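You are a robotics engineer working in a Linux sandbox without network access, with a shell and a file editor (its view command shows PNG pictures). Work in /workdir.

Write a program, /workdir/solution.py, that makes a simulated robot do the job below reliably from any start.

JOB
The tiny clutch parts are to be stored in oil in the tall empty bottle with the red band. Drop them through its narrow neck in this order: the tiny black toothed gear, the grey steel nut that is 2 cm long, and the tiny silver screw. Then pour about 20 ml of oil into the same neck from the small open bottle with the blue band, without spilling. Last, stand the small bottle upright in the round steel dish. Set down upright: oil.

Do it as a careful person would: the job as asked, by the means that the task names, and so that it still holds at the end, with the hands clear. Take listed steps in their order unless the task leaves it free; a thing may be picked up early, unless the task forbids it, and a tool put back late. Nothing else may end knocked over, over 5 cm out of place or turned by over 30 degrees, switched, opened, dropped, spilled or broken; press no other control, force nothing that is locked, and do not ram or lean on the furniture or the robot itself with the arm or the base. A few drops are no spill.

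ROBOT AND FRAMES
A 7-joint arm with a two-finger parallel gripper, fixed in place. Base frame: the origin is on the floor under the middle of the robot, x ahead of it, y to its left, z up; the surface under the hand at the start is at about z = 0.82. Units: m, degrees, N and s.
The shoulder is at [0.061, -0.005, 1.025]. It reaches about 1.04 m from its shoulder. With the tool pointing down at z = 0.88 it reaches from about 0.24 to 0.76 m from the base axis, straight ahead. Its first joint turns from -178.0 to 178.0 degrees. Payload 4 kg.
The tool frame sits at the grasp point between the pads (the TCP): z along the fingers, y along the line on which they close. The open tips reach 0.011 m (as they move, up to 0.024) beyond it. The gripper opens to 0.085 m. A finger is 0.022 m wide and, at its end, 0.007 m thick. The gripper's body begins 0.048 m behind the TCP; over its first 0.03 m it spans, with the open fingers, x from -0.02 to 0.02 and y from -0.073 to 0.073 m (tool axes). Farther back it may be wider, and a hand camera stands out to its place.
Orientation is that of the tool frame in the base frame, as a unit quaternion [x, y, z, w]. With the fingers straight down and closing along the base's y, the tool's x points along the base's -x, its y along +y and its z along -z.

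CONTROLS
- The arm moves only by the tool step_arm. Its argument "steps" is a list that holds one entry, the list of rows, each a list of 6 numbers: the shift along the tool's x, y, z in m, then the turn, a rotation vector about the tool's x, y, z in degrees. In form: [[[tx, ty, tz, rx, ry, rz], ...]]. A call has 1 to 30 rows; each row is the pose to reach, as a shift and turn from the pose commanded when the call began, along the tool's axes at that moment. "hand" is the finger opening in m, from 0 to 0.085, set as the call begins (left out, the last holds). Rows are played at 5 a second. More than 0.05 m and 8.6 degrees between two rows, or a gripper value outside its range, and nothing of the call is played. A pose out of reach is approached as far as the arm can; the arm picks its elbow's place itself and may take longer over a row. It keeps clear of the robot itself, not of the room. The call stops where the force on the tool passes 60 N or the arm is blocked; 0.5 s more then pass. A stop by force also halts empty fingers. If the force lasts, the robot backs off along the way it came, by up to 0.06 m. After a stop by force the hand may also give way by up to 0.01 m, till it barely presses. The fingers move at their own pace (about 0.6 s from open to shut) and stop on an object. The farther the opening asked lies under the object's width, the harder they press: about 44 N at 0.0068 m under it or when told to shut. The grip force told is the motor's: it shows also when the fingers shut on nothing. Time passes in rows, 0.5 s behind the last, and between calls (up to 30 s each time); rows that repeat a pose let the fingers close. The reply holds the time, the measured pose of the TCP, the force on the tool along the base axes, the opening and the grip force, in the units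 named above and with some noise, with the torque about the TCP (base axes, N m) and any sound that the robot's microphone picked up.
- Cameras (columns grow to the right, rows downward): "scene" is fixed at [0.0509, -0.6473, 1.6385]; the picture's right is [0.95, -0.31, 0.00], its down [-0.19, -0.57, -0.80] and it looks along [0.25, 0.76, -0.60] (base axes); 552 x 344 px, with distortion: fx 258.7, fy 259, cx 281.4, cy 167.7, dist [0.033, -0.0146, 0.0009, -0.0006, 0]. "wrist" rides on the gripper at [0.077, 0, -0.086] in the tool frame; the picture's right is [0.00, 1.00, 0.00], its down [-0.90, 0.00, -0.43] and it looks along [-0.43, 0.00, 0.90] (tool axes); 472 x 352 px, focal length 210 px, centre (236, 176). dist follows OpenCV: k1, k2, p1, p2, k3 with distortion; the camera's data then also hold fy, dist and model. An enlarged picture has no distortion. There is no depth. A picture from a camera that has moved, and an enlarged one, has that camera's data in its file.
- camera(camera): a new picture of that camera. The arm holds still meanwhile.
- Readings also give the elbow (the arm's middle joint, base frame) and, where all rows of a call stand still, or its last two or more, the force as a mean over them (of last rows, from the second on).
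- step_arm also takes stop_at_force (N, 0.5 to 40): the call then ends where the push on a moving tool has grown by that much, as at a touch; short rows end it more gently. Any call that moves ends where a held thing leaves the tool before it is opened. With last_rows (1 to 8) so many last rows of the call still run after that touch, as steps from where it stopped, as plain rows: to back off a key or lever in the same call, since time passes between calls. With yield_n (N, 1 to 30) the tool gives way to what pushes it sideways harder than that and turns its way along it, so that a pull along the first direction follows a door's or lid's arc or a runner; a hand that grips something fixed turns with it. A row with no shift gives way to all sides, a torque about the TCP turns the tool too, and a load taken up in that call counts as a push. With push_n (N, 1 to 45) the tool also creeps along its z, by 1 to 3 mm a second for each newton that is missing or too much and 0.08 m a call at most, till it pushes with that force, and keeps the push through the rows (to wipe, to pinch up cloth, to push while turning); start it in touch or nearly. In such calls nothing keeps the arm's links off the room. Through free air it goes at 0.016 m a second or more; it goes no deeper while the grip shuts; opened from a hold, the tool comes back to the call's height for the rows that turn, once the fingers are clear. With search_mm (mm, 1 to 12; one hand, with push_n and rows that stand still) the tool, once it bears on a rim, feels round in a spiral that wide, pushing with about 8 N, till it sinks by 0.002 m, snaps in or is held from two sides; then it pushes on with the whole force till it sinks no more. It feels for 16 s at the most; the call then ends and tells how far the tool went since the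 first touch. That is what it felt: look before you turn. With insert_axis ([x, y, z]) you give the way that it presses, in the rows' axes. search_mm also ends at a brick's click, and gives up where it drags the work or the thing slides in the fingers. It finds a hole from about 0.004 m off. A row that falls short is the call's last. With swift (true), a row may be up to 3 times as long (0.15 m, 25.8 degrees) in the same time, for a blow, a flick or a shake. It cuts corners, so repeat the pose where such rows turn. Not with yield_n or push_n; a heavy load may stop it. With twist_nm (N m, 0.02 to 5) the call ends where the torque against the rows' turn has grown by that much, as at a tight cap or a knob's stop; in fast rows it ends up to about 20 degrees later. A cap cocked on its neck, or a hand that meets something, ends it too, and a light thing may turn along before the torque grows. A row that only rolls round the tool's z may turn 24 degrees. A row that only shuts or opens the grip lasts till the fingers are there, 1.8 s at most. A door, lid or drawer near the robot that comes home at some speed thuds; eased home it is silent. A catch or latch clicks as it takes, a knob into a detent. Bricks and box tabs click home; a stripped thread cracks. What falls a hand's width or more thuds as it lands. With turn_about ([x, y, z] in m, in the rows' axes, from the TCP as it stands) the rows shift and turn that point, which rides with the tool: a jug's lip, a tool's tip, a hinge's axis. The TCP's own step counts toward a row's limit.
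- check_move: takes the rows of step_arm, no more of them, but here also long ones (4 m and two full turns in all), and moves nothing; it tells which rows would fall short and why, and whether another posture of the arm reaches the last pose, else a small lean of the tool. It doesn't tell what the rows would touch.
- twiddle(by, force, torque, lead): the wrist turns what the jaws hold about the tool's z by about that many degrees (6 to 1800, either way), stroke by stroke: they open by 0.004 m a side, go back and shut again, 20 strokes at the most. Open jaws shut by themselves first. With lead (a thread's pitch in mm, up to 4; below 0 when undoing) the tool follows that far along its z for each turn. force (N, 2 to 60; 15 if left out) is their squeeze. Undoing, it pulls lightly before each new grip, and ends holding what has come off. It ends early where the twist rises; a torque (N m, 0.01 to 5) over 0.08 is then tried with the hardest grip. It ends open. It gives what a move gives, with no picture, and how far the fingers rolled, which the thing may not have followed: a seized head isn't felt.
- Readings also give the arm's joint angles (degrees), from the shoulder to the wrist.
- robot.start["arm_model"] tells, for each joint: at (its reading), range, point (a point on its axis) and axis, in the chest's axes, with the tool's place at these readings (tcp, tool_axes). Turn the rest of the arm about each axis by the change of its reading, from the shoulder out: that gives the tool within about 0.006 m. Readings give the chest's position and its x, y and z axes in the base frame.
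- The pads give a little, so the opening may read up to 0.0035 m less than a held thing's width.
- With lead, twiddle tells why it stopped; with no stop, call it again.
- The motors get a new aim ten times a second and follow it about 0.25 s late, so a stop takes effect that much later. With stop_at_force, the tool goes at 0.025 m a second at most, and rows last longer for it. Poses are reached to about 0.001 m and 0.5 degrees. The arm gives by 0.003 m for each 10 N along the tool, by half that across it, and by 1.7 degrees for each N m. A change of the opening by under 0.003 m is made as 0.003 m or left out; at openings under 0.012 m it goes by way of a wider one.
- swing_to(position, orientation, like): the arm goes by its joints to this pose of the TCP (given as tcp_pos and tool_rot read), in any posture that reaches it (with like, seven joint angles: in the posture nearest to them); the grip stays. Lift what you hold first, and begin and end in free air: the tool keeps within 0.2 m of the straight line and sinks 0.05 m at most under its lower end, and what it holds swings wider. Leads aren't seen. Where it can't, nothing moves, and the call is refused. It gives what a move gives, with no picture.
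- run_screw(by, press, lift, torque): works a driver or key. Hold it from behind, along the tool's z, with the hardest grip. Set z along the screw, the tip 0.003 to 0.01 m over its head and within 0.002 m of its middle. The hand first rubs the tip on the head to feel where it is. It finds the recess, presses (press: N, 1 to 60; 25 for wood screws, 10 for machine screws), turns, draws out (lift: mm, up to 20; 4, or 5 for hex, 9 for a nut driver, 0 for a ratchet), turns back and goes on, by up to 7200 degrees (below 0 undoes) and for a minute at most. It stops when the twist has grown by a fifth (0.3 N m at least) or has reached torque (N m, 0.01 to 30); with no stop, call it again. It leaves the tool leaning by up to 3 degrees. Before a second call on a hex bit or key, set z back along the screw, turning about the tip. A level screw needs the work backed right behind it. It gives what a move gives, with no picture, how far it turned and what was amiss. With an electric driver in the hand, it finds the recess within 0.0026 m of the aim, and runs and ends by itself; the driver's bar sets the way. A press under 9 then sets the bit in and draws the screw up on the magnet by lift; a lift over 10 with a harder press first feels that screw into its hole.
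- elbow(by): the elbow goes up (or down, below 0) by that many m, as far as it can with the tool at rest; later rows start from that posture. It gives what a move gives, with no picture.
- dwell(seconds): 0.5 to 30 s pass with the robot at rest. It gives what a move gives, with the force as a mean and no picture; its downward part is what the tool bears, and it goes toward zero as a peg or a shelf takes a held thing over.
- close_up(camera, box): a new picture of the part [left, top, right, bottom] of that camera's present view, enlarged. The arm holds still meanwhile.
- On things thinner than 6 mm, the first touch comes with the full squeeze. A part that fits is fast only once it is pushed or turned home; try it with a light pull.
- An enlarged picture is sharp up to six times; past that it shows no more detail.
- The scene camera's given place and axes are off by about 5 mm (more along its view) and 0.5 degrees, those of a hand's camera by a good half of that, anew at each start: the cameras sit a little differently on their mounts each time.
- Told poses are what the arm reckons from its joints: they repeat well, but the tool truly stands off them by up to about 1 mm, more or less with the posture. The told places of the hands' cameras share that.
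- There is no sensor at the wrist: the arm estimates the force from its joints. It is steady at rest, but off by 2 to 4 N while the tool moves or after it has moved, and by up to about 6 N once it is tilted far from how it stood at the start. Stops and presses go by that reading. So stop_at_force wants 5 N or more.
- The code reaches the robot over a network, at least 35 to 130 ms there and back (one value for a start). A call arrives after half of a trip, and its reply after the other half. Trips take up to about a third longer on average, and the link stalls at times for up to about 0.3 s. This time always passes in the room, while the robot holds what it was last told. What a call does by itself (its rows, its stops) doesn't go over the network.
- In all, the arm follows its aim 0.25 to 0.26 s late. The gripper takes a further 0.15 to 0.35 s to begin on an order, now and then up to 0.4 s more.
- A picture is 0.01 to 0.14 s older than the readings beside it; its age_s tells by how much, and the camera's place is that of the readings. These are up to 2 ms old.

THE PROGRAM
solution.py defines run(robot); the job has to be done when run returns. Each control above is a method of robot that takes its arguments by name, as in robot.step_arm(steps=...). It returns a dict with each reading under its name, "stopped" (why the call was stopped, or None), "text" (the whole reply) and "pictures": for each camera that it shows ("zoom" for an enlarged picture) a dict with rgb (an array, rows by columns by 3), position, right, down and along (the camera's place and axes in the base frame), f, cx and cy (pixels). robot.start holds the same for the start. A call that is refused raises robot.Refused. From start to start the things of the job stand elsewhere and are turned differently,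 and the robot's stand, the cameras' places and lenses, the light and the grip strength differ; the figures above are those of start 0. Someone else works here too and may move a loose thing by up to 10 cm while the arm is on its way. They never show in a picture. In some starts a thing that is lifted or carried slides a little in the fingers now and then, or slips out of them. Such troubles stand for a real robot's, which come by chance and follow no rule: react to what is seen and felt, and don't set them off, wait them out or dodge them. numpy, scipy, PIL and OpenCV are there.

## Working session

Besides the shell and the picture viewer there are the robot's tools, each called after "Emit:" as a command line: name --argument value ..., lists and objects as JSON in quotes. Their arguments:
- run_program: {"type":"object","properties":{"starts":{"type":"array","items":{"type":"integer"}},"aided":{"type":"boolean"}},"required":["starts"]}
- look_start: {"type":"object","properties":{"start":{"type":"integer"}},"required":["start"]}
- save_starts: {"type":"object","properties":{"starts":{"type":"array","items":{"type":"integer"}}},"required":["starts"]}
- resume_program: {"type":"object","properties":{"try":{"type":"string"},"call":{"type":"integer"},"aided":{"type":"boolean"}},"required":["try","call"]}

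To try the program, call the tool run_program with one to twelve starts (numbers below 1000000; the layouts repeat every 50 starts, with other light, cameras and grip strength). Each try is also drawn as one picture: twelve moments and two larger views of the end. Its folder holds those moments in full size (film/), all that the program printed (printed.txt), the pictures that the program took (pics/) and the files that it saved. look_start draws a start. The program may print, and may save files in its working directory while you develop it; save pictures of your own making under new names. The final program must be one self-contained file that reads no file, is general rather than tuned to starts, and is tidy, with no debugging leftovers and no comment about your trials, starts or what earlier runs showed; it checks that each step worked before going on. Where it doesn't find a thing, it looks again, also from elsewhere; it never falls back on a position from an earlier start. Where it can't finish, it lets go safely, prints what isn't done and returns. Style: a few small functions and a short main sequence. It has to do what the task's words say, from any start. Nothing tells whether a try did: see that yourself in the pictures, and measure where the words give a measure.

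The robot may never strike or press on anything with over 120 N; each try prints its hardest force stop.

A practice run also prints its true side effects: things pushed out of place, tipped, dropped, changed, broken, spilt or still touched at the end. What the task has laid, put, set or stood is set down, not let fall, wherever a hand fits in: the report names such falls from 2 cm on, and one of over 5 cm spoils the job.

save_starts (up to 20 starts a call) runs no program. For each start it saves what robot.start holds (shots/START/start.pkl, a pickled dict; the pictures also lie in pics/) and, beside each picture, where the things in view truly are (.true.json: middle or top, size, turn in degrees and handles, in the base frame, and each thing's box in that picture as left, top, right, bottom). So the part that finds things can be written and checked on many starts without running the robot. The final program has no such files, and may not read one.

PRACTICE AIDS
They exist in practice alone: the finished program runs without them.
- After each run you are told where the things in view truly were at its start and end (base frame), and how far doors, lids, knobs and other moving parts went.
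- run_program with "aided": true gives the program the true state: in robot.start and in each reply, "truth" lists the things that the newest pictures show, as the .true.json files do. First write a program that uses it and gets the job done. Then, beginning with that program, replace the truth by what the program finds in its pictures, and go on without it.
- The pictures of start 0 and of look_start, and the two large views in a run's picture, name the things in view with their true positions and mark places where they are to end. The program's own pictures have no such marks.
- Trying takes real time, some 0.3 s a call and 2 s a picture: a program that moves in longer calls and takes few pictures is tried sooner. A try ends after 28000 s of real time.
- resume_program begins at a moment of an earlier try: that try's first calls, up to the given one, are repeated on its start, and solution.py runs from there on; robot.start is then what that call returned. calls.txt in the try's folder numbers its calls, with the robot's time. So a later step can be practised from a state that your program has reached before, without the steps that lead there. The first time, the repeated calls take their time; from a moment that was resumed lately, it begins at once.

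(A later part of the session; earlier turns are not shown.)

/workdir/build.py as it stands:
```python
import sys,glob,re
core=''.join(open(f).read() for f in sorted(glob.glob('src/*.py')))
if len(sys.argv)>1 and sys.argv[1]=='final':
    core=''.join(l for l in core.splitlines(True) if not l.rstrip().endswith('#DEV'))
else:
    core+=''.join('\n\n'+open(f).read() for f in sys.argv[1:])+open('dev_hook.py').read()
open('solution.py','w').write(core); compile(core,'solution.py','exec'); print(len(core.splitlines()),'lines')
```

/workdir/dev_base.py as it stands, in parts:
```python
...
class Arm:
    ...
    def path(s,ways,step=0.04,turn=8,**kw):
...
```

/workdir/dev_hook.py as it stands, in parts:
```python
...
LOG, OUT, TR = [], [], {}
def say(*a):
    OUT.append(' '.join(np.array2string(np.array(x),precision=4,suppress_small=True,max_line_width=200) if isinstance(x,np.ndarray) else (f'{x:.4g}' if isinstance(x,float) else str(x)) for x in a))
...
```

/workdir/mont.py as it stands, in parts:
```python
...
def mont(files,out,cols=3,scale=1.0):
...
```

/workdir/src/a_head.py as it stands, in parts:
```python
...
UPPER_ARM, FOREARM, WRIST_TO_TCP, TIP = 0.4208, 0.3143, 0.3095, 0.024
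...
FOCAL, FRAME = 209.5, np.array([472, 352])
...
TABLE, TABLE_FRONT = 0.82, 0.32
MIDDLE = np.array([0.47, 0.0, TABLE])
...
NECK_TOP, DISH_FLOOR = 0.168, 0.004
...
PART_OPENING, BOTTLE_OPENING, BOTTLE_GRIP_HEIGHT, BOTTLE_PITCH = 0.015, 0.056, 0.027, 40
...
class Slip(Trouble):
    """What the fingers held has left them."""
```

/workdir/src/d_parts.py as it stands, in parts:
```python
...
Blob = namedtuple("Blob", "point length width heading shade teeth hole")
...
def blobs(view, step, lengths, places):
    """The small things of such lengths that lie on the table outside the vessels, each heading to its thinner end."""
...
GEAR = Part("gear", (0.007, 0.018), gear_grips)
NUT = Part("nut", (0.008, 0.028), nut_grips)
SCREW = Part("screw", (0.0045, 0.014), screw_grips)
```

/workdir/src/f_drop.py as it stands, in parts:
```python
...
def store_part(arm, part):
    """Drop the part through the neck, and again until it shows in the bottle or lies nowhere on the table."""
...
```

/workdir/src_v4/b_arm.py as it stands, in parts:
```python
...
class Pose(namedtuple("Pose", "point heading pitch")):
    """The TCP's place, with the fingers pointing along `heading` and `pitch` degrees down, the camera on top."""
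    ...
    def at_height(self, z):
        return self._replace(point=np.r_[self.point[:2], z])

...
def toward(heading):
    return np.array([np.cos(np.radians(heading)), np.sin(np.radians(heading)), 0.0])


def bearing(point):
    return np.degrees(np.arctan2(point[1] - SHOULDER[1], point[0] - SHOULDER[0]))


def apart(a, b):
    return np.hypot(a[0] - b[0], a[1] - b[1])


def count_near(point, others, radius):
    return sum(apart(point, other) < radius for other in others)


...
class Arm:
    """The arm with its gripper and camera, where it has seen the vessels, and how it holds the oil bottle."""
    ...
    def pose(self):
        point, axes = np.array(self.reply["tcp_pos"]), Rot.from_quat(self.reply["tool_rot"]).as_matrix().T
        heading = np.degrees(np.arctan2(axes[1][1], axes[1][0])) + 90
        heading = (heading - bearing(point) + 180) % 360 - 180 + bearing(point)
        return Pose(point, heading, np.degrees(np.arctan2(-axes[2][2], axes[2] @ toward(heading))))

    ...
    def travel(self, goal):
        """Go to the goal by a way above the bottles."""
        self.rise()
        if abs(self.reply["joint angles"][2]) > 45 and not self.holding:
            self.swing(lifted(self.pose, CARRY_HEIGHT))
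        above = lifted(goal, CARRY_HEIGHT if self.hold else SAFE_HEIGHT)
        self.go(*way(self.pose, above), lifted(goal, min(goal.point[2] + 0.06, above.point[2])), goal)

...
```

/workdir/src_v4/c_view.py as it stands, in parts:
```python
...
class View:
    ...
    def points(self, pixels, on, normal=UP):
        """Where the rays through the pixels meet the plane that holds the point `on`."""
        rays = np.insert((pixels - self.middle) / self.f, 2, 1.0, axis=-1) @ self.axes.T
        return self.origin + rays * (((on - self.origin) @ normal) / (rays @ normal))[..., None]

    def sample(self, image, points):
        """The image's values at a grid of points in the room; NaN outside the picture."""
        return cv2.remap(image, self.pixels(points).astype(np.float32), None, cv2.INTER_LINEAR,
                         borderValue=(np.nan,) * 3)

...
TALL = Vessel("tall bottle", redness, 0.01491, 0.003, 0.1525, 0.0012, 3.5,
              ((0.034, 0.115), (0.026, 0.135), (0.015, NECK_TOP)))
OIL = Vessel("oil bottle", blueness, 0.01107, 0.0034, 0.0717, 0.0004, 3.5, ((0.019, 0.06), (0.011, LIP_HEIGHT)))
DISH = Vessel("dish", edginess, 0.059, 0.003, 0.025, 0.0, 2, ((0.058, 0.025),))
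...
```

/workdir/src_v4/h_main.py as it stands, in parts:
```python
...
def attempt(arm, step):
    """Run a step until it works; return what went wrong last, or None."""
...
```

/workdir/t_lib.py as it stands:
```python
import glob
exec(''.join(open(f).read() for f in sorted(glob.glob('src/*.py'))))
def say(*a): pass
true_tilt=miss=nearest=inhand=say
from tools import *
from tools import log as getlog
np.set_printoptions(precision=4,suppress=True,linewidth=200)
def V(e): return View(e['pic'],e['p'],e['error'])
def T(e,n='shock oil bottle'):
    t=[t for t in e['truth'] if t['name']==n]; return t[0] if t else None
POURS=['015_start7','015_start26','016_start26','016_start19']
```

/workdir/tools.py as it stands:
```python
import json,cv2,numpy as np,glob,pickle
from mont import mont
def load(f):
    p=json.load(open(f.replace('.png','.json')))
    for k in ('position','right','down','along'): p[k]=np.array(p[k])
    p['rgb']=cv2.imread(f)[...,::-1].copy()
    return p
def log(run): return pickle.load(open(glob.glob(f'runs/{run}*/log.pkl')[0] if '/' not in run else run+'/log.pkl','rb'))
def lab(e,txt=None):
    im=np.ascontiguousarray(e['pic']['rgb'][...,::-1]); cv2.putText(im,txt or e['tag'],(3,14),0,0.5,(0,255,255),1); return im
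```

```bash
cd /workdir && cat > dev_fall2.py <<'EOF'
_drop=drop; _n={}
def drop(arm,spot):
    k=_n[len(_done)]=_n.get(len(_done),0)+1
    if k>2: _drop(arm,spot); _done.append(1); return
    rng=np.random.default_rng(len(OUT)+int(1e4*abs(arm.places[TALL][1])))
    place=arm.places[TALL]; w=arm.pose.point-place; h=np.degrees(np.arctan2(w[1],w[0]))+rng.uniform(-30,30)
    p=place+rng.uniform(0.025,0.075)*toward(h); q=p+0.02*toward(h)
    arm.travel(Pose(q,bearing(q),90).at_height(TABLE+NECK_TOP+0.05+TIP))
    back=Rot.from_quat(arm.reply['tool_rot']).inv(); d=back.apply(-0.01*toward(h))
    arm.reply=arm.robot.step_arm(steps=[[[*(d*i),0,0,0] for i in (1,2,3,4,4)]],hand=PART_OPENING); say('FALL',p-place,'trouble')
    raise Slip('let fall')
_done=[]
def dev_main(robot):
    arm=Arm(robot); attempt(arm,survey)
    for part in (GEAR,NUT,SCREW):
        say('STEP',part.name); say('RESULT trouble?',attempt(arm,lambda arm: store_part(arm,part)))
        if len(_done)<1+(GEAR,NUT,SCREW).index(part): _done.append(0)
EOF
python build.py dev_fall2.py
```

```text
1077 lines
```

Emit:
run_program --starts '[201,205,207,209,210,214,217,224]' --aided true

```text
start 201: the program ran to its end; ended at 711 s after 413 calls; force stops 0; side effects: none; picture: runs/050_start201/film.png
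truly, at the start (base frame, m): fuel bottle middle [0.443, 0.119, 0.904], turned -106.0 degrees; shock oil bottle middle [0.557, 0.176, 0.864], turned -123.0 degrees; steel parts dish middle [0.594, -0.172, 0.832], turned -23.0 degrees
truly, at the end (base frame, m): fuel bottle middle [0.443, 0.119, 0.904], turned -106.0 degrees; steel parts dish middle [0.594, -0.172, 0.832], turned -23.0 degrees; bench scale tare button middle [0.744, -0.47, 0.839], slid to -0.0 (shut 0.0, open 0.002); shop rag middle [0.712, -0.617, 0.823], its own corners [[0.608, -0.519, 0.823], [0.613, -0.716, 0.823], [0.811, -0.712, 0.824], [0.806, -0.515, 0.823]], 100% lying open; bench scale middle [0.83, -0.415, 0.829], turned -90.0 degrees; parts brush middle [0.875, -0.585, 0.837], turned -80.0 degrees; degreaser spray middle [0.88, -0.73, 0.932], turned 110.0 degrees; tyre warmer dial middle [0.942, -0.517, 0.849], turned to 0.0 degrees (shut 0.0, open 90.0); tyre sander switch middle [0.966, -0.375, 0.888], slid to 0.0 (shut 0.0, open 0.012); tyre warmer lid middle [1.011, -0.49, 0.899], turned to -0.0 degrees (shut 0.0, open 100.0); sanding arm middle [0.99, -0.344, 0.903], turned to -0.0 degrees (shut 0.0, open 18.0); tyre warmer middle [1.01, -0.49, 0.856], turned -90.0 degrees; sprung sanding shoe middle [1.015, -0.333, 0.904], slid to -0.0 (shut 0.0, open 0.006); ultrasonic cleaner middle [1.015, -0.67, 0.87], turned -90.0 degrees; nitro engine middle [0.752, -0.137, 0.865], turned -110.0 degrees; tyre sander middle [1.01, -0.32, 0.875], turned -90.0 degrees
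truly, parts that move: front left suspension arm turns from 0 (shut) to 4 (open) degrees: -0 at the start, -0 to -0 on the way, -0 at the end; front belt pulley turns from 0 (shut) to 360 (open) degrees: 1.4 at the start, 1.4 to 1.4 on the way, 1.4 at the end; tank lid turns from 0 (shut) to 85 (open) degrees: -0 at the start, -0 to -0 on the way, -0 at the end; front right suspension arm turns from 0 (shut) to 4 (open) degrees: -0 at the start, -0 to -0 on the way, -0 at the end; rear belt pulley turns from 0 (shut) to 360 (open) degrees: 1.9 at the start, 1.9 to 1.9 on the way, 1.9 at the end; rear left suspension arm turns from 0 (shut) to 4 (open) degrees: -0 at the start, -0 to -0 on the way, -0 at the end; rear left axle turns from 0 (shut) to 360 (open) degrees: -1 at the start, -1 to -1 on the way, -1 at the end; front left steering knuckle turns from -18 (shut) to 18 (open) degrees: -0 at the start, -0 to -0 on the way, -0 at the end
The screw fell over the neck, but is not seen in the bottle.

start 205: the program ran to its end; ended at 1378 s after 821 calls; force stops 0; side effects: none; picture: runs/050_start205/film.png
truly, at the start (base frame, m): fuel bottle middle [0.385, -0.138, 0.904], turned -173.0 degrees; shock oil bottle middle [0.439, 0.208, 0.864], turned -44.0 degrees; steel parts dish middle [0.56, -0.159, 0.832], turned -2.0 degrees; front foam wheel middle [0.616, 0.223, 0.85], turned -57.0 degrees; front left suspension arm middle [0.652, 0.239, 0.841], turned to -0.0 degrees (shut 0.0, open 4.0); exhaust coupler middle [0.655, 0.165, 0.833], turned -90.0 degrees; front belt pulley middle [0.671, 0.187, 0.842], turned to 1.4 degrees (shut 0.0, open 360.0); exhaust coupler middle [0.667, 0.15, 0.833], turned -90.0 degrees
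truly, at the end (base frame, m): fuel bottle middle [0.385, -0.139, 0.904], turned -173.0 degrees; shock oil bottle middle [0.439, 0.208, 0.864], turned -44.0 degrees; steel parts dish middle [0.56, -0.159, 0.832], turned -2.0 degrees; receiver battery middle [0.79, 0.65, 0.827], turned -70.0 degrees; small cross wrench middle [0.775, 0.366, 0.862], turned -137.0 degrees; front foam wheel middle [0.751, 0.311, 0.85], turned -57.0 degrees; front right steering knuckle middle [0.743, 0.306, 0.85], turned to -0.0 degrees (shut -18.0, open 18.0); large cross wrench middle [0.815, 0.354, 0.862], turned -142.0 degrees; receiver battery middle [0.795, 0.725, 0.827], turned -105.0 degrees; front right suspension arm middle [0.725, 0.286, 0.841], turned to -0.0 degrees (shut 0.0, open 4.0); igniter lead middle [0.815, 0.317, 0.864], turned -53.0 degrees; car stand middle [0.832, 0.338, 0.84], turned -53.0 degrees; front right tie rod middle [0.738, 0.263, 0.849], turned to 0.0 degrees (shut -20.0, open 20.0); front left suspension arm middle [0.652, 0.239, 0.841], turned to -0.0 degrees (shut 0.0, open 4.0); front foam wheel middle [0.616, 0.223, 0.85], turned -57.0 degrees; charger current dial middle [0.886, 0.72, 0.868], turned to 0.0 degrees (shut 0.0, open 90.0)
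truly, parts that move: front left suspension arm turns from 0 (shut) to 4 (open) degrees: -0 at the start, -0 to -0 on the way, -0 at the end; front belt pulley turns from 0 (shut) to 360 (open) degrees: 1.4 at the start, 1.4 to 1.4 on the way, 1.4 at the end; rear belt pulley turns from 0 (shut) to 360 (open) degrees: 1.9 at the start, 1.9 to 1.9 on the way, 1.9 at the end; tank lid turns from 0 (shut) to 85 (open) degrees: -0 at the start, -0 to -0 on the way, -0 at the end; front right suspension arm turns from 0 (shut) to 4 (open) degrees: -0 at the start, -0 to -0 on the way, -0 at the end; rear left suspension arm turns from 0 (shut) to 4 (open) degrees: -0 at the start, -0 to -0 on the way, -0 at the end; brake lever turns from 0 (shut) to 25 (open) degrees: -0 at the start, -0 to -0 on the way, -0 at the end; front left steering knuckle turns from -18 (shut) to 18 (open) degrees: -0 at the start, -0 to -0 on the way, -0 at the end
The screw fell over the neck, but is not seen in the bottle.

start 207: the program ran to its end; ended at 6510 s after 4186 calls; force stops 0; side effects: none; picture: runs/050_start207/film.png
truly, at the start (base frame, m): fuel bottle middle [0.379, -0.131, 0.904], turned 176.0 degrees; shock oil bottle middle [0.466, -0.111, 0.864], turned 80.0 degrees; steel parts dish middle [0.547, -0.218, 0.832], turned 107.0 degrees; front foam wheel middle [0.616, 0.173, 0.85], turned -57.0 degrees; front left suspension arm middle [0.652, 0.189, 0.841], turned to -0.0 degrees (shut 0.0, open 4.0)
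truly, at the end (base frame, m): fuel bottle middle [0.379, -0.131, 0.904], turned 176.0 degrees; shock oil bottle middle [0.466, -0.111, 0.864], turned 79.0 degrees; steel parts dish middle [0.547, -0.218, 0.832], turned 107.0 degrees; receiver battery middle [0.79, 0.6, 0.827], turned -70.0 degrees; receiver battery middle [0.795, 0.675, 0.827], turned -105.0 degrees; small cross wrench middle [0.775, 0.316, 0.862], turned -137.0 degrees; charger current dial middle [0.886, 0.67, 0.868], turned to 0.0 degrees (shut 0.0, open 90.0); lab beaker middle [0.76, 0.84, 0.867], turned -90.0 degrees; front foam wheel middle [0.751, 0.261, 0.85], turned -57.0 degrees; front right steering knuckle middle [0.743, 0.256, 0.85], turned to -0.0 degrees (shut -18.0, open 18.0); large cross wrench middle [0.815, 0.304, 0.862], turned -142.0 degrees; front right suspension arm middle [0.725, 0.236, 0.841], turned to -0.0 degrees (shut 0.0, open 4.0); battery charger middle [0.91, 0.67, 0.843], turned -90.0 degrees; igniter lead middle [0.815, 0.267, 0.864], turned -53.0 degrees; car stand middle [0.832, 0.288, 0.84], turned -53.0 degrees; front left suspension arm middle [0.652, 0.189, 0.841], turned to -0.0 degrees (shut 0.0, open 4.0)
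truly, parts that move: front left suspension arm turns from 0 (shut) to 4 (open) degrees: -0 at the start, -0 to -0 on the way, -0 at the end; front belt pulley turns from 0 (shut) to 360 (open) degrees: 1.4 at the start, 1.4 to 1.4 on the way, 1.4 at the end; rear belt pulley turns from 0 (shut) to 360 (open) degrees: 1.9 at the start, 1.9 to 1.9 on the way, 1.9 at the end; tank lid turns from 0 (shut) to 85 (open) degrees: -0 at the start, -0 to -0 on the way, -0 at the end; rear left suspension arm turns from 0 (shut) to 4 (open) degrees: -0 at the start, -0 to -0 on the way, -0 at the end; brake lever turns from 0 (shut) to 25 (open) degrees: -0 at the start, -0 to -0 on the way, -0 at the end; front left steering knuckle turns from -18 (shut) to 18 (open) degrees: -0 at the start, -0 to -0 on the way, -0 at the end; front left tie rod turns from -20 (shut) to 20 (open) degrees: 0 at the start, 0 to 0 on the way, 0 at the end

start 209: the program ran to its end; ended at 1427 s after 851 calls; force stops 0; side effects: none; picture: runs/050_start209/film.png
truly, at the start (base frame, m): fuel bottle middle [0.362, -0.001, 0.904], turned 34.0 degrees; shock oil bottle middle [0.49, 0.172, 0.864], turned -4.0 degrees; steel parts dish middle [0.548, -0.445, 0.832], turned -15.0 degrees
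truly, at the end (base frame, m): fuel bottle middle [0.362, -0.001, 0.904], turned 34.0 degrees; shock oil bottle middle [0.49, 0.172, 0.864], turned -4.0 degrees; steel parts dish middle [0.548, -0.445, 0.832], turned -15.0 degrees; bench scale tare button middle [0.694, -0.52, 0.839], slid to -0.0 (shut 0.0, open 0.002); shop rag middle [0.662, -0.667, 0.823], its own corners [[0.558, -0.569, 0.823], [0.562, -0.766, 0.823], [0.761, -0.762, 0.824], [0.756, -0.565, 0.823]], 100% lying open
truly, parts that move: front belt pulley turns from 0 (shut) to 360 (open) degrees: 1.4 at the start, 1.4 to 1.4 on the way, 1.4 at the end; front left suspension arm turns from 0 (shut) to 4 (open) degrees: -0 at the start, -0 to -0 on the way, -0 at the end; tank lid turns from 0 (shut) to 85 (open) degrees: -0 at the start, -0 to -0 on the way, -0 at the end; front right suspension arm turns from 0 (shut) to 4 (open) degrees: -0 at the start, -0 to -0 on the way, -0 at the end; rear belt pulley turns from 0 (shut) to 360 (open) degrees: 1.9 at the start, 1.9 to 1.9 on the way, 1.9 at the end; rear left suspension arm turns from 0 (shut) to 4 (open) degrees: -0 at the start, -0 to -0 on the way, -0 at the end; front right steering knuckle turns from -18 (shut) to 18 (open) degrees: -0 at the start, -0 to -0 on the way, -0 at the end; front left steering knuckle turns from -18 (shut) to 18 (open) degrees: -0 at the start, -0 to -0 on the way, -0 at the end
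The gear fell over the neck, but is not seen in the bottle.
The screw fell over the neck, but is not seen in the bottle.

start 210: the program ran to its end; ended at 2204 s after 1270 calls; force stops 0; side effects: none; picture: runs/050_start210/film.png
truly, at the start (base frame, m): fuel bottle middle [0.401, -0.172, 0.904], turned 14.0 degrees; shock oil bottle middle [0.344, 0.355, 0.864], turned -71.0 degrees; steel parts dish middle [0.58, -0.18, 0.832], turned -90.0 degrees; front foam wheel middle [0.616, 0.223, 0.85], turned -57.0 degrees
truly, at the end (base frame, m): fuel bottle middle [0.401, -0.172, 0.904], turned 14.0 degrees; shock oil bottle middle [0.344, 0.355, 0.864], turned -71.0 degrees; steel parts dish middle [0.58, -0.18, 0.832], turned -90.0 degrees; small cross wrench middle [0.775, 0.366, 0.862], turned -137.0 degrees; large cross wrench middle [0.815, 0.354, 0.862], turned -142.0 degrees; receiver battery middle [0.79, 0.65, 0.827], turned -70.0 degrees; front foam wheel middle [0.751, 0.311, 0.85], turned -57.0 degrees; front right steering knuckle middle [0.743, 0.306, 0.85], turned to -0.0 degrees (shut -18.0, open 18.0); igniter lead middle [0.815, 0.317, 0.864], turned -53.0 degrees; car stand middle [0.832, 0.338, 0.84], turned -53.0 degrees; front right suspension arm middle [0.725, 0.286, 0.841], turned to -0.0 degrees (shut 0.0, open 4.0); igniter cord middle [0.855, 0.318, 0.863]; charger start key middle [0.886, 0.674, 0.86], slid to -0.0 (shut 0.0, open 0.002); front right tie rod middle [0.738, 0.263, 0.849], turned to 0.0 degrees (shut -20.0, open 20.0); receiver battery middle [0.795, 0.725, 0.827], turned -105.0 degrees; body mount middle [0.793, 0.252, 0.857], turned 46.0 degrees
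truly, parts that move: rear belt pulley turns from 0 (shut) to 360 (open) degrees: 1.9 at the start, 1.9 to 1.9 on the way, 1.9 at the end; front belt pulley turns from 0 (shut) to 360 (open) degrees: 1.4 at the start, 1.4 to 1.4 on the way, 1.4 at the end; rear left suspension arm turns from 0 (shut) to 4 (open) degrees: -0 at the start, -0 to -0 on the way, -0 at the end; brake lever turns from 0 (shut) to 25 (open) degrees: -0 at the start, -0 to -0 on the way, -0 at the end; tank lid turns from 0 (shut) to 85 (open) degrees: -0 at the start, -0 to -0 on the way, -0 at the end; spur gear turns from 0 (shut) to 360 (open) degrees: 1.9 at the start, 1.9 to 1.9 on the way, 1.9 at the end; front left suspension arm turns from 0 (shut) to 4 (open) degrees: -0 at the start, -0 to -0 on the way, -0 at the end; bench scale tare button slides from 0 (shut) to 2 (open) mm: -0 at the start, -0 to -0 on the way, -0 at the end
The gear fell over the neck, but is not seen in the bottle.

start 214: the program ran to its end; ended at 510 s after 307 calls; force stops 0; side effects: none; picture: runs/050_start214/film.png
truly, at the start (base frame, m): fuel bottle middle [0.298, -0.006, 0.904], turned 25.0 degrees; shock oil bottle middle [0.465, 0.199, 0.864], turned -163.0 degrees; steel parts dish middle [0.503, -0.384, 0.832], turned 71.0 degrees; front foam wheel middle [0.566, 0.173, 0.85], turned -57.0 degrees
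truly, at the end (base frame, m): pinion gear middle [0.327, -0.008, 0.828], turned 144.0 degrees; fuel bottle middle [0.324, 0.006, 0.904], turned 17.0 degrees; clutch nut middle [0.337, 0.016, 0.828], turned -157.0 degrees; shock oil bottle middle [0.465, 0.199, 0.864], turned -163.0 degrees; steel parts dish middle [0.503, -0.384, 0.832], turned 71.0 degrees; front foam wheel middle [0.566, 0.173, 0.85], turned -57.0 degrees; clutch shoe middle [0.617, -0.004, 0.822], turned -51.0 degrees; exhaust coupler middle [0.605, 0.115, 0.833], turned -90.0 degrees; clutch shoe middle [0.619, 0.023, 0.822], turned -54.0 degrees; exhaust coupler middle [0.617, 0.1, 0.833], turned -90.0 degrees; exhaust coupler middle [0.631, 0.083, 0.833], turned -90.0 degrees; front left suspension arm middle [0.602, 0.189, 0.841], turned to -0.0 degrees (shut 0.0, open 4.0); flywheel middle [0.645, 0.047, 0.826], turned -54.0 degrees; clutch bell middle [0.672, 0.008, 0.833], turned -90.0 degrees; battery box lid middle [0.667, 0.111, 0.86], turned -57.0 degrees
truly, parts that move: front left suspension arm turns from 0 (shut) to 4 (open) degrees: -0 at the start, -0 to -0 on the way, -0 at the end; tank lid turns from 0 (shut) to 85 (open) degrees: -0 at the start, -0 to -0 on the way, -0 at the end; front right suspension arm turns from 0 (shut) to 4 (open) degrees: -0 at the start, -0 to -0 on the way, -0 at the end; rear belt pulley turns from 0 (shut) to 360 (open) degrees: 1.9 at the start, 1.9 to 1.9 on the way, 1.9 at the end; brake lever turns from 0 (shut) to 25 (open) degrees: -0 at the start, -0 to -0 on the way, -0 at the end; front left steering knuckle turns from -18 (shut) to 18 (open) degrees: -0 at the start, -0 to -0 on the way, -0 at the end; front left tie rod turns from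 -20 (shut) to 20 (open) degrees: 0 at the start, 0 to 0 on the way, 0 at the end; front belt pulley turns from 0 (shut) to 360 (open) degrees: 1.4 at the start, 1.4 to 1.4 on the way, 1.4 at the end

start 217: the program ran to its end; ended at 2013 s after 1198 calls; force stops 0; side effects: scale tare was pressed out of turn; picture: runs/050_start217/film.png
truly, at the start (base frame, m): fuel bottle middle [0.499, -0.183, 0.904], turned 166.0 degrees; shock oil bottle middle [0.423, 0.351, 0.864], turned -16.0 degrees; steel parts dish middle [0.568, -0.371, 0.832], turned 113.0 degrees; front foam wheel middle [0.616, 0.223, 0.85], turned -57.0 degrees; front left suspension arm middle [0.652, 0.239, 0.841], turned to -0.0 degrees (shut 0.0, open 4.0); exhaust coupler middle [0.655, 0.165, 0.833], turned -90.0 degrees; front belt pulley middle [0.671, 0.187, 0.842], turned to 1.4 degrees (shut 0.0, open 360.0)
truly, at the end (base frame, m): fuel bottle middle [0.499, -0.185, 0.904], turned 166.0 degrees; clutch screw middle [0.486, -0.204, 0.826], turned 172.0 degrees; shock oil bottle middle [0.423, 0.351, 0.864], turned -16.0 degrees; steel parts dish middle [0.568, -0.371, 0.832], turned 113.0 degrees; nitro engine middle [0.702, -0.137, 0.865], turned -110.0 degrees; exhaust coupler middle [0.667, 0.15, 0.833], turned -90.0 degrees; exhaust coupler middle [0.655, 0.165, 0.833], turned -90.0 degrees; front foam wheel middle [0.616, 0.223, 0.85], turned -57.0 degrees
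truly, parts that move: front left suspension arm turns from 0 (shut) to 4 (open) degrees: -0 at the start, -0 to -0 on the way, -0 at the end; front belt pulley turns from 0 (shut) to 360 (open) degrees: 1.4 at the start, 1.4 to 1.4 on the way, 1.4 at the end; rear belt pulley turns from 0 (shut) to 360 (open) degrees: 1.9 at the start, 1.9 to 1.9 on the way, 1.9 at the end; rear left suspension arm turns from 0 (shut) to 4 (open) degrees: -0 at the start, -0 to -0 on the way, -0 at the end; brake lever turns from 0 (shut) to 25 (open) degrees: -0 at the start, -0 to -0 on the way, -0 at the end; front right suspension arm turns from 0 (shut) to 4 (open) degrees: -0 at the start, -0 to -0 on the way, -0 at the end; front right steering knuckle turns from -18 (shut) to 18 (open) degrees: -0 at the start, -0 to -0 on the way, -0 at the end; tank lid turns from 0 (shut) to 85 (open) degrees: -0 at the start, -0 to -0 on the way, -0 at the end
The nut fell over the neck, but is not seen in the bottle.

start 224: the program ran to its end; ended at 1825 s after 1061 calls; force stops 0; side effects: none; picture: runs/050_start224/film.png
truly, at the start (base frame, m): fuel bottle middle [0.375, -0.157, 0.904], turned -39.0 degrees; shock oil bottle middle [0.523, 0.338, 0.864], turned 70.0 degrees; steel parts dish middle [0.571, -0.363, 0.832], turned 172.0 degrees
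truly, at the end (base frame, m): fuel bottle middle [0.375, -0.157, 0.904], turned -39.0 degrees; shock oil bottle middle [0.523, 0.338, 0.864], turned 70.0 degrees; steel parts dish middle [0.571, -0.363, 0.832], turned 172.0 degrees; receiver battery middle [0.79, 0.6, 0.827], turned -70.0 degrees; receiver battery middle [0.795, 0.675, 0.827], turned -105.0 degrees; small cross wrench middle [0.775, 0.316, 0.862], turned -137.0 degrees; lab beaker middle [0.76, 0.84, 0.867], turned -90.0 degrees; charger current dial middle [0.886, 0.67, 0.868], turned to 0.0 degrees (shut 0.0, open 90.0); front right steering knuckle middle [0.743, 0.256, 0.85], turned to -0.0 degrees (shut -18.0, open 18.0); front foam wheel middle [0.751, 0.261, 0.85], turned -57.0 degrees; large cross wrench middle [0.815, 0.304, 0.862], turned -142.0 degrees; front right suspension arm middle [0.725, 0.236, 0.841], turned to -0.0 degrees (shut 0.0, open 4.0); battery charger middle [0.91, 0.67, 0.843], turned -90.0 degrees; front left suspension arm middle [0.652, 0.189, 0.841], turned to -0.0 degrees (shut 0.0, open 4.0); front foam wheel middle [0.616, 0.173, 0.85], turned -57.0 degrees; igniter lead middle [0.815, 0.267, 0.864], turned -53.0 degrees
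truly, parts that move: front belt pulley turns from 0 (shut) to 360 (open) degrees: 1.4 at the start, 1.4 to 1.4 on the way, 1.4 at the end; rear belt pulley turns from 0 (shut) to 360 (open) degrees: 1.9 at the start, 1.9 to 1.9 on the way, 1.9 at the end; tank lid turns from 0 (shut) to 85 (open) degrees: -0 at the start, -0 to -0 on the way, -0 at the end; front left suspension arm turns from 0 (shut) to 4 (open) degrees: -0 at the start, -0 to -0 on the way, -0 at the end; rear left suspension arm turns from 0 (shut) to 4 (open) degrees: -0 at the start, -0 to -0 on the way, -0 at the end; front right suspension arm turns from 0 (shut) to 4 (open) degrees: -0 at the start, -0 to -0 on the way, -0 at the end; front right steering knuckle turns from -18 (shut) to 18 (open) degrees: -0 at the start, -0 to -0 on the way, -0 at the end; front left steering knuckle turns from -18 (shut) to 18 (open) degrees: -0 at the start, -0 to -0 on the way, -0 at the end
```

```bash
cd /workdir && cat > t_fall.py <<'EOF'
import sys,re,glob
from t_lib import *
for r in sorted(sum((glob.glob(f'runs/{a}*') for a in sys.argv[1:]),[])):
    txt=open(r+'/log.txt').read(); L=getlog(r); seen={}
    for e in L:
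        for t in e['truth']:
            if t['centre']: seen.setdefault(t['name'],[]).append((e['n'],np.array(t['centre'])))
    F=seen['fuel bottle'][0][1]; print('==',r[5:],F,'edge',round(seen['pinion gear'][0][1][0]-0.36,2))
    out=[];prev=''
    for l in txt.splitlines():
        m=re.match(r'  MOVED (\d+) (pinion gear|clutch nut|clutch screw) (\[.*?\]) (\[.*?\])',l)
        if m: b=np.array(eval(m[4])); s=f'{m[1]}:at {(1000*(b-F)[:2]).round().astype(int)} d{1000*apart(b,F):.0f} z{1000*(b[2]-TABLE):.0f}'
        elif l.startswith('STEP'): s='\n  '+l[5:]
        elif l.startswith('FALL'): s='FALL'
        elif l.startswith('  shove'): s='SHOVE'
        elif l.startswith('  trouble') and 'let fall' not in l: s=l[10:30]
        elif l.startswith('TROUBLE'): s=l[:40]
        elif l.startswith('  floor'): s=l[2:12]
        elif l.startswith('RESULT'): s='=> '+l[16:]
        elif l.startswith('  STOP'): s=l[2:40]
        else: continue
        if s!=prev: out.append(s)
        prev=s
    print(' | '.join(out)[:2200])
    print('  last seen',[(n,s[-1][0],(1000*(s[-1][1]-F)).round().astype(int).tolist()) for n in ('pinion gear','clutch nut','clutch screw') if (s:=seen.get(n))])
EOF
python t_fall.py 050
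```

```text
== 050_start201 [0.443 0.119 0.904] edge 0.34

  gear | FALL | floor 0.00 | 94:at [78  1] d78 z4 | FALL | floor 0.00 | 121:at [66 -1] d66 z4 | floor 0.15 | => None | 
  nut | FALL | 214:at [ 62 -34] d71 z10 | the nut was not caug | 234:at [  37 -124] d129 z10 | FALL | 258:at [ 40 -67] d78 z10 | 286:at [25 -2] d25 z8 | floor 0.15 | => None | 
  screw | FALL | floor 0.03 | 322:at [99 43] d108 z2 | => None
  last seen [('pinion gear', 320, [25, -2, -76]), ('clutch nut', 320, [0, -2, -76]), ('clutch screw', 330, [99, 43, -82])]
== 050_start205 [ 0.385 -0.138  0.904] edge 0.29

  gear | FALL | 76:at [68 39] d78 z4 | FALL | 98:at [41 28] d50 z4 | floor 0.15 | => None | 
  nut | 153:at [219 256] d337 z10 | FALL | 175:at [10 52] d53 z10 | FALL | 197:at [56 64] d85 z4 | floor 0.15 | => None | 
  screw | FALL | 274:at [23 29] d37 z2 | TROUBLE the screw was not caught | SHOVE | 464:at [44 54] d70 z9 | 464:at [63 81] d103 z2 | there is no room to  | 469:at [ 1 -3] d3 z8 | FALL | 491:at [-7 54] d54 z2 | floor 0.00 | the screw was not ca | 516:at [-6 50] d50 z2 | floor 0.01 | the screw was not ca | floor 0.01 | STOP 561 play<pick<bring_over_neck<sto | the screw was not ca | 566:at [-7 47] d48 z2 | floor 0.01 | the screw was not ca | floor 0.00 | the screw was not ca | floor 0.01 | STOP 639 play<pick<bring_over_neck<sto | the screw was not ca | floor 0.00 | the screw was not ca | floor 0.01 | => None
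  last seen [('pinion gear', 680, [1, -3, -76]), ('clutch nut', 684, [17, -11, -76]), ('clutch screw', 678, [-8, 46, -82])]
== 050_start207 [ 0.379 -0.131  0.904] edge 0.29

  gear | FALL | 67:at [61  4] d61 z4 | there is no room to  | TROUBLE the gear was not caught | there is no room to  | TROUBLE the gear was not caught | there is no room to  | TROUBLE the gear was not caught | there is no room to  | TROUBLE the gear was not caught | => the gear was not caught | 
  nut | FALL | 1609:at [62 44] d76 z10 | there is no room to  | FALL | 1710:at [62 36] d72 z10 | there is no room to  | TROUBLE the nut was not caught | there is no room to  | TROUBLE the nut was not caught | there is no room to  | TROUBLE the nut was not caught | there is no room to  | TROUBLE the nut was not caught | => the nut was not caught | 
  screw | STOP 3145 play<pick<bring_over_neck<st | what the fingers hel | 3148:at [198 206] d286 z2 | FALL | 3168:at [45  4] d45 z2 | there is no room to  | TROUBLE the screw was not caught | there is no room to  | TROUBLE the screw was not caught | there is no room to  | TROUBLE the screw was not caught | there is no room to  | TROUBLE the screw was not caught | => the screw was not caught
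  last seen [('pinion gear', 4061, [61, 4, -80]), ('clutch nut', 4061, [62, 36, -74]), ('clutch screw', 4061, [45, 4, -82])]
== 050_start209 [ 0.362 -0.001  0.904] edge 0.29

  gear | FALL | floor 0.01 | 85:at [60 70] d92 z4 | FALL | floor 0.00 | 112:at [ 74 111] d133 z4 | => None | 
  nut | FALL | floor 0.02 | 276:at [ 15 234] d234 z4 | the nut was not caug | floor 0.00 | 301:at [ 10 240] d240 z4 | FALL | floor 0.00 | 350:at [78 23] d81 z10 | floor 0.15 | => None | 
  screw | FALL | floor 0.00 | 414:at [95 36] d102 z2 | FALL | 436:at [31 67] d74 z2 | floor 0.00 | the screw was not ca | floor 0.02 | the screw was not ca | 486:at [32 63] d71 z2 | floor 0.00 | the screw was not ca | floor 0.01 | the screw was not ca | floor 0.00 | the screw was not ca | floor 0.01 | the screw was not ca | floor 0.00 | there is no room to  | floor 0.01 | => None
  last seen [('pinion gear', 793, [10, 240, -80]), ('clutch nut', 789, [-2, 1, -70]), ('clutch screw', 789, [32, 60, -82])]
== 050_start210 [ 0.401 -0.172  0.904] edge 0.29

  gear | FALL | floor 0.01 | 99:at [120 197] d231 z4 | => None | 
  nut | FALL | 269:at [44 26] d51 z10 | floor 0.00 | FALL | 296:at [67 -1] d67 z4 | floor 0.05 | => None | 
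  screw | FALL | 359:at [50 40] d64 z2 | the screw was not ca | TROUBLE the screw was not caught | the screw was not ca | 569:at [45 37] d58 z2 | the screw was not ca | TROUBLE the screw was not caught | the screw was not ca | 878:at [40 39] d56 z2 | the screw was not ca | TROUBLE the screw was not caught | the screw was not ca | TROUBLE the screw was not caught | => the screw was not caught
  last seen [('pinion gear', 1192, [120, 197, -80]), ('clutch nut', 1164, [67, -1, -80]), ('clutch screw', 1160, [38, 41, -82])]
== 050_start214 [ 0.298 -0.006  0.904] edge 0.24

  gear | FALL | floor 0.01 | 82:at [95 66] d116 z4 | FALL | 104:at [27 52] d59 z4 | floor 0.00 | floor 0.15 | => None | 
  nut | FALL | floor 0.01 | 185:at [83 55] d100 z4 | FALL | floor 0.00 | 212:at [83  0] d83 z4 | 240:at [  5 -13] d14 z8 | floor 0.15 | => None | 
  screw | FALL | floor 0.00 | 278:at [41 13] d43 z2 | SHOVE | 300:at [35  2] d35 z13 | 300:at [41 27] d49 z10 | 300:at [65 21] d68 z2 | there is no room to  | 305:at [29 -2] d29 z8 | 305:at [39 22] d45 z8 | floor 0.10 | => None
  last seen [('pinion gear', 307, [29, -2, -76]), ('clutch nut', 307, [39, 22, -76]), ('clutch screw', 300, [65, 21, -82])]
== 050_start217 [ 0.499 -0.183  0.904] edge 0.29

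  gear | FALL | 77:at [11 48] d49 z4 | the gear was not cau | STOP 159 play<rise<travel<drop<bring_o | what the fingers hel | 162:at [ 5 43] d43 z4 | TROUBLE the gear was not caught | TROUBLE the gear was not found | => the gear was not found | 
  nut | SHOVE | 785:at [  8 104] d104 z4 | there is no room to  | 790:at [ 1 35] d35 z4 | FALL | 857:at [37 61] d71 z10 | FALL | 880:at [ 3 47] d47 z4 | floor 0.00 | STOP 945 play<pick<bring_over_neck<sto | the nut was not caug | floor 0.01 | => None | 
  screw | FALL | floor 0.01 | 1143:at [76 65] d100 z2 | FALL | 1163:at [46 61] d76 z2 | floor 0.00 | floor 0.13 | => None
  last seen [('pinion gear', 1196, [-1, 37, -80]), ('clutch nut', 1196, [3, 47, -80]), ('clutch screw', 1198, [-13, -21, -78])]
== 050_start224 [ 0.375 -0.157  0.904] edge 0.29

  gear | FALL | 81:at [54 31] d62 z4 | FALL | 101:at [28 51] d58 z4 | floor 0.15 | => None | 
  nut | FALL | 194:at [28 30] d41 z10 | floor 0.06 | => None | 
  screw | STOP 212 play<pick<bring_over_neck<sto | FALL | 219:at [92 29] d96 z2 | STOP 235 play<pick<bring_over_neck<sto | FALL | 242:at [ 50 -13] d52 z2 | the screw was not ca | TROUBLE the screw was not caught | the screw was not ca | TROUBLE the screw was not caught | the screw was not ca | STOP 729 play<pick<bring_over_neck<sto | the screw was not ca | TROUBLE the screw was not caught | the screw was not ca | TROUBLE the screw was not caught | => the screw was not caught
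  last seen [('pinion gear', 964, [-16, 12, -76]), ('clutch nut', 956, [28, 30, -74]), ('clutch screw', 960, [50, -13, -82])]
```

```bash
cd /workdir && for s in 209 210; do echo == $s; sed -n '/^STEP gear/,/^STEP nut/p' runs/050_start$s/log.txt | grep -n "pinion\|FALL" | cut -c1-150 | head -14; done; echo == 209 nut;  sed -n '/^STEP nut/,/^STEP screw/p' runs/050_start209/log.txt | grep -v sight | cut -c1-150 | head -32; echo == 217; grep -n "pinion\|tare\|STOP\|shove\|gripped\|down" runs/050_start217/log.txt | cut -c1-150 | head -50; python - <<'EOF'
import glob,re,numpy as np
v=[float(x) for f in glob.glob('runs/04[6-9]*/log.txt') for x in re.findall(r'  floor (\S+)',open(f).read())]
print(len(v),np.sort(v)[:15])
EOF
```

```text
== 209
4:  blob gear [0.6535 0.0385] 10 9.1 [1.59 0.87 0.4 ] True pinion gear 0.7
11:FALL [0.024  0.0151 0.    ] trouble
15:  MOVED 85 pinion gear [0.654, 0.039, 0.824] [0.422, 0.069, 0.824]
16:  blob gear [0.4218 0.0682] 10 9.3 [1.3  0.9  0.47] True pinion gear 0.8
24:FALL [0.0088 0.0275 0.    ] trouble
28:  MOVED 112 pinion gear [0.422, 0.069, 0.824] [0.436, 0.11, 0.824]
29:  blob gear [0.4353 0.1101] 11.7 11 [1.02 0.07 1.01] False pinion gear 0.7
30:  blob gear [0.4355 0.1098] 11.2 11 [1.06 0.05 0.99] False pinion gear 0.5
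== 210
4:  blob gear [0.6535 0.0888] 9.8 9 [1.65 0.87 0.35] True pinion gear 0.6
10:FALL [0.0065 0.0255 0.    ] trouble
17:  MOVED 99 pinion gear [0.654, 0.089, 0.824] [0.521, 0.025, 0.824]
18:  blob gear [0.5203 0.025 ] 10.9 10.1 [1.13 0.11 1.1 ] False pinion gear 0.7
22:  blob gear [0.5201 0.025 ] 12.1 11.7 [1.13 0.11 1.09] False pinion gear 0.9
== 209 nut
STEP nut
  blob nut [0.4351 0.1099] 10.5 9.7 [1.06 0.07 0.96] True pinion gear 0.9
  open share 1 0.007377
  pinch 18.12 90 0 0.006054 0.01722
  down -0.4 [1.7, -0.2, 2.4]
  gripped nut 0.0091 33.6 [-0.1048 -0.2447  0.6   ] [1.8, 0.4, 1.7]
  heard 265 thud
FALL [0.004  0.0283 0.    ] trouble
  trouble let fall
  floor 0.02038
  MOVED 276 pinion gear [0.436, 0.11, 0.824] [0.377, 0.233, 0.824]
  blob nut [0.3775 0.2326] 11 10.7 [1.09 0.17 1.01] True pinion gear 0.6
  open share 1 0.008509
  pinch 36.87 90 0 0.005757 0.05575
  down -0.1 [0.9, -0.5, 1.5]
  gripped nut 0 24.3 [0.2498 0.5339 2.6   ] [1.4, -0.8, 6.6]
  trouble the nut was not caught
  floor 0.0009436
  MOVED 301 pinion gear [0.377, 0.233, 0.824] [0.372, 0.239, 0.824]
  blob nut [0.3728 0.2371] 9.6 6.1 [1.05 0.29 0.92] False pinion gear 2.1
  blob nut [0.5796 0.0666] 9 5.4 [1.86 0.02 1.02] False clutch screw 0.7
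  blob nut [0.5795 0.0665] 9 5.6 [1.86 0.02 1.02] False clutch screw 0.7
  blob nut [0.6679 0.0538] 11.3 10.3 [1.52 0.04 1.05] True clutch nut 1.1
  open share 0 0.003
  pinch 2.343 90 0.004 0.0003 0.142
  down 0.1 [1.1, -1.4, 0.4]
  gripped nut 0.0083 33.8 [0.704 0.314 0.1  ] [1.1, -1.4, 0.4]
  heard 343 thud
FALL [0.0707 0.0238 0.    ] trouble
  trouble let fall
  floor 0.002761
  MOVED 350 clutch nut [0.669, 0.054, 0.83] [0.44, 0.022, 0.83]
== 217
15:  blob gear [0.6535 0.0892] 9.9 9.1 [1.5  0.9  0.48] True pinion gear 0.6
18:  down 0.1 [1.0, -0.8, 1.1]
19:  gripped gear 0.0085 34.3 [-0.0453  0.3103  0.1   ] [1.0, -0.9, 1.0]
23:  MOVED 77 pinion gear [0.654, 0.089, 0.824] [0.51, -0.135, 0.824]
24:  blob gear [ 0.5088 -0.1351] 10.1 9.4 [1.23 0.91 0.89] True pinion gear 1.2
29:  down 0.252 [0.5, 0.3, 1.7]
30:  gripped gear 0 24.7 [0.3477 1.0056 1.952 ] [0.9, 2.1, 5.0]
32:  blob gear [ 0.5069 -0.1351] 10.3 9 [1.23 0.82 0.87] True pinion gear 1.1
37:  down 0.352 [0.5, 0.8, 1.9]
38:  gripped gear 0 25.1 [0.3628 0.3415 2.052 ] [1.1, 0.1, 2.3]
40:  blob gear [ 0.5067 -0.1362] 10.4 9.2 [1.22 0.88 0.9 ] True pinion gear 0.4
45:  down 0.05202 [2.0, 0.7, 1.1]
46:  gripped gear 0 27.8 [-0.1873  0.1805  1.352 ] [1.7, -0.5, 2.0]
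48:  blob gear [ 0.508  -0.1378] 10.5 9.2 [1.22 0.96 0.88] True pinion gear 1.0
53:  down 0.152 [-0.2, 0.3, 0.8]
54:  gripped gear 0.0081 34.9 [-0.1989 -1.106   0.252 ] [1.1, -0.2, 0.5]
55:  STOP 159 play<rise<travel<drop<bring_over_neck stopped in row 2: the held thing left the tool; the commanded pose is  [0.5112, -0.1254, 0.912]
57:  MOVED 162 pinion gear [0.509, -0.138, 0.824] [0.504, -0.14, 0.824]
58:  blob gear [ 0.503  -0.1408] 12.2 9.2 [1.01 0.1  1.1 ] False pinion gear 1.3
110:  blob gear [ 0.5028 -0.141 ] 12 9.2 [1.01 0.09 1.08] False pinion gear 1.5
139:  blob gear [ 0.503  -0.1409] 11.6 9.2 [1.   0.09 1.08] False pinion gear 1.4
140:  blob gear [ 0.5032 -0.1405] 10.3 9.6 [0.97 0.08 1.06] False pinion gear 0.9
182:  blob gear [ 0.503  -0.1411] 11.5 8.7 [1.02 0.09 1.11] False pinion gear 1.5
188:  blob gear [ 0.6924 -0.4709] 10 8.4 [1.21 0.01 1.  ] False bench scale tare button 1.8
227:  blob nut [ 0.5032 -0.141 ] 11.8 9.2 [1.02 0.09 1.06] True pinion gear 1.2
231:  shove [0.0073 0.0696 0.    ] 0.0237 35
232:  MOVED 785 pinion gear [0.504, -0.14, 0.824] [0.507, -0.079, 0.824]
235:  MOVED 790 pinion gear [0.507, -0.079, 0.824] [0.5, -0.148, 0.824]
237:  blob nut [ 0.4993 -0.1466] 11.6 6.8 [1.16 0.02 0.98] False pinion gear 1.5
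245:  down -0.4 [-0.8, -1.3, 0.7]
246:  gripped nut 0.0085 34.6 [ 0.1898 -0.1084 -0.4   ] [-0.8, -1.4, 0.8]
251:  blob nut [ 0.4993 -0.1468] 11.3 6.1 [1.15 0.02 0.97] False pinion gear 1.4
252:  blob nut [ 0.5    -0.1467] 10.2 5.9 [1.   0.05 0.96] False pinion gear 1.3
257:  down 0.3518 [-0.6, 0.1, -0.2]
258:  gripped nut 0.0085 35.2 [-0.0701  0.0211  0.3518] [-0.6, 0.3, -0.1]
268:  blob nut [ 0.692  -0.4213] 17.1 11.4 [1.21 0.01 1.03] False bench scale tare button 48.8
269:  blob nut [ 0.6951 -0.4694] 10 8.6 [1.33 0.01 1.  ] True bench scale tare button 1.2
273:  STOP 945 play<pick<bring_over_neck<store_part stopped in row 19: the force on the tool changed by as much as was ask [0.6935, -0.4681, 0.8649]
275:  down 13.05 [-0.9, -1.8, 1.3]
276:  gripped nut 0.0148 0.2 [ 0.8701 -0.4708 13.052 ] [-0.9, -1.8, 1.3]
280:  blob nut [ 0.6916 -0.4214] 17.1 11.5 [1.11 0.01 1.04] False bench scale tare button 48.7
281:  blob nut [ 0.6946 -0.4695] 9.9 8.4 [1.26 0.01 1.  ] False bench scale tare button 0.7
282:  blob nut [ 0.6914 -0.425 ] 17.2 11.5 [1.14 0.01 1.04] False bench scale tare button 45.0
283:  blob nut [ 0.6952 -0.4053] 16.2 11 [1.12 0.01 1.01] False bench scale tare button 64.7
289:  blob nut [ 0.2024 -0.1345] 9.3 7.8 [1.66 0.01 0.68] False pinion gear 295.9
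290:  blob nut [ 0.2346 -0.0808] 8.1 7.9 [1.48 0.01 0.57] False pinion gear 271.4
303:  down 1 [-1.7, -2.4, 3.1]
304:  gripped screw 0.0052 31.9 [-0.2235  0.0335  0.9   ] [-2.6, -2.2, 3.7]
315:  down 1.2 [-1.6, -2.7, 1.5]
316:  gripped screw 0.0056 33.1 [0.0995 0.0614 1.2   ] [-1.4, -2.9, 1.9]
109 [0.01135 0.08493 0.09096 0.09425 0.09437 0.09994 0.1038  0.111   0.1119
 0.1142  0.1152  0.1163  0.1216  0.1231  0.1232 ]
```

```bash
cd /workdir && cat > t_crops.py <<'EOF'
"""collect all close looks (zoom 6) with their blobs and the true name of each"""
from t_lib import *
import os
from multiprocessing import Pool
NAMES={TALL:'fuel bottle',OIL:'shock oil bottle',DISH:'steel parts dish'}
def job(r):
    try: L=getlog(r)
    except Exception: return []
    last={}; out=[]; done=[]
    for e in L:
        for t in e.get('truth',[]):
            if t['centre']: last[t['name']]=t
        if not (e['tag'].startswith('find_part') and e['pic']['f']>1100) or e.get('error') is None or not last: continue
        places={v:np.r_[last[k]['centre'][:2],TABLE] for v,k in NAMES.items() if k in last}; v=V(e); c=v.points(FRAME/2,MIDDLE)
        if count_near(c,done,0.002)>=2: continue
        done.append(c)
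        for b in blobs(v,0.0002,(0.0045,0.028),places):
            ts=[t for t in e['truth'] if t['centre'] and apart(t['centre'],b.point)<0.005]; t=min(ts,key=lambda t:apart(t['centre'],b.point),default=None)
            n=np.arange(-0.014,0.014,0.0002); grid=b.point+np.stack(np.meshgrid(n,n,[0.003]),-1)[:,:,0]
            out.append(dict(run=r[5:],n=e['n'],blob=tuple(b),name=t and t['name'],z=t and t['centre'][2]-TABLE,tilt=t and t.get('tilt'),centred=apart(b.point,c),crop=np.nan_to_num(v.sample(v.rgb,grid)).astype(np.uint8),mat=np.median(v.rgb,(0,1))))
    return out
if __name__=='__main__':
    rs=[r for r in sorted(glob.glob('runs/*')) if r[5:8]>='027' and os.path.exists(r+'/log.pkl')]
    with Pool(2) as p: R=sum(p.map(job,rs,1),[])
    pickle.dump(R,open('crops.pkl','wb')); print(len(R))
EOF
timeout 560 python t_crops.py; python - <<'EOF'
from t_lib import *
from collections import Counter
R=pickle.load(open('crops.pkl','rb'))
print(Counter((r['name'],r['tilt'] and round(r['tilt']/30)*30) for r in R if r['centred']<0.009).most_common(30))
G=[r for r in R if r['name']=='pinion gear' and r['blob'][5]<0.4]
ims=[]
for r in G[:40]:
    b=Blob(*r['blob']); im=cv2.resize(r['crop'][...,::-1],None,fx=1.2,fy=1.2); cv2.putText(im,f"{r['run'][:3]}/{r['run'][9:]} t{r['tilt']}",(2,11),0,0.4,(0,255,255)); cv2.putText(im,f"{1e3*b.length:.1f}x{1e3*b.width:.1f} s{b.shade:.2f} h{b.hole:.2f}",(2,162),0,0.38,(0,255,255)); ims.append(im)
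print(len(G)); mont(ims,'m.png',8)
EOF
```

```text
4057
[(('clutch screw', 0), 279), (('clutch nut', 0), 185), (('pinion gear', 0), 184), ((None, None), 172), (('thrust ring', 0), 161), (('front belt pulley', None), 48), (('clutch screw', 60), 30), (('clutch screw', 120), 28), (('clutch nut', 90), 23), (('pinion gear', 90), 13), (('clutch screw', 180), 6), (('bench scale tare button', None), 4), (('front right suspension arm', None), 4), (('clutch screw', 90), 3), (('pinion gear', 180), 2)]
15
```

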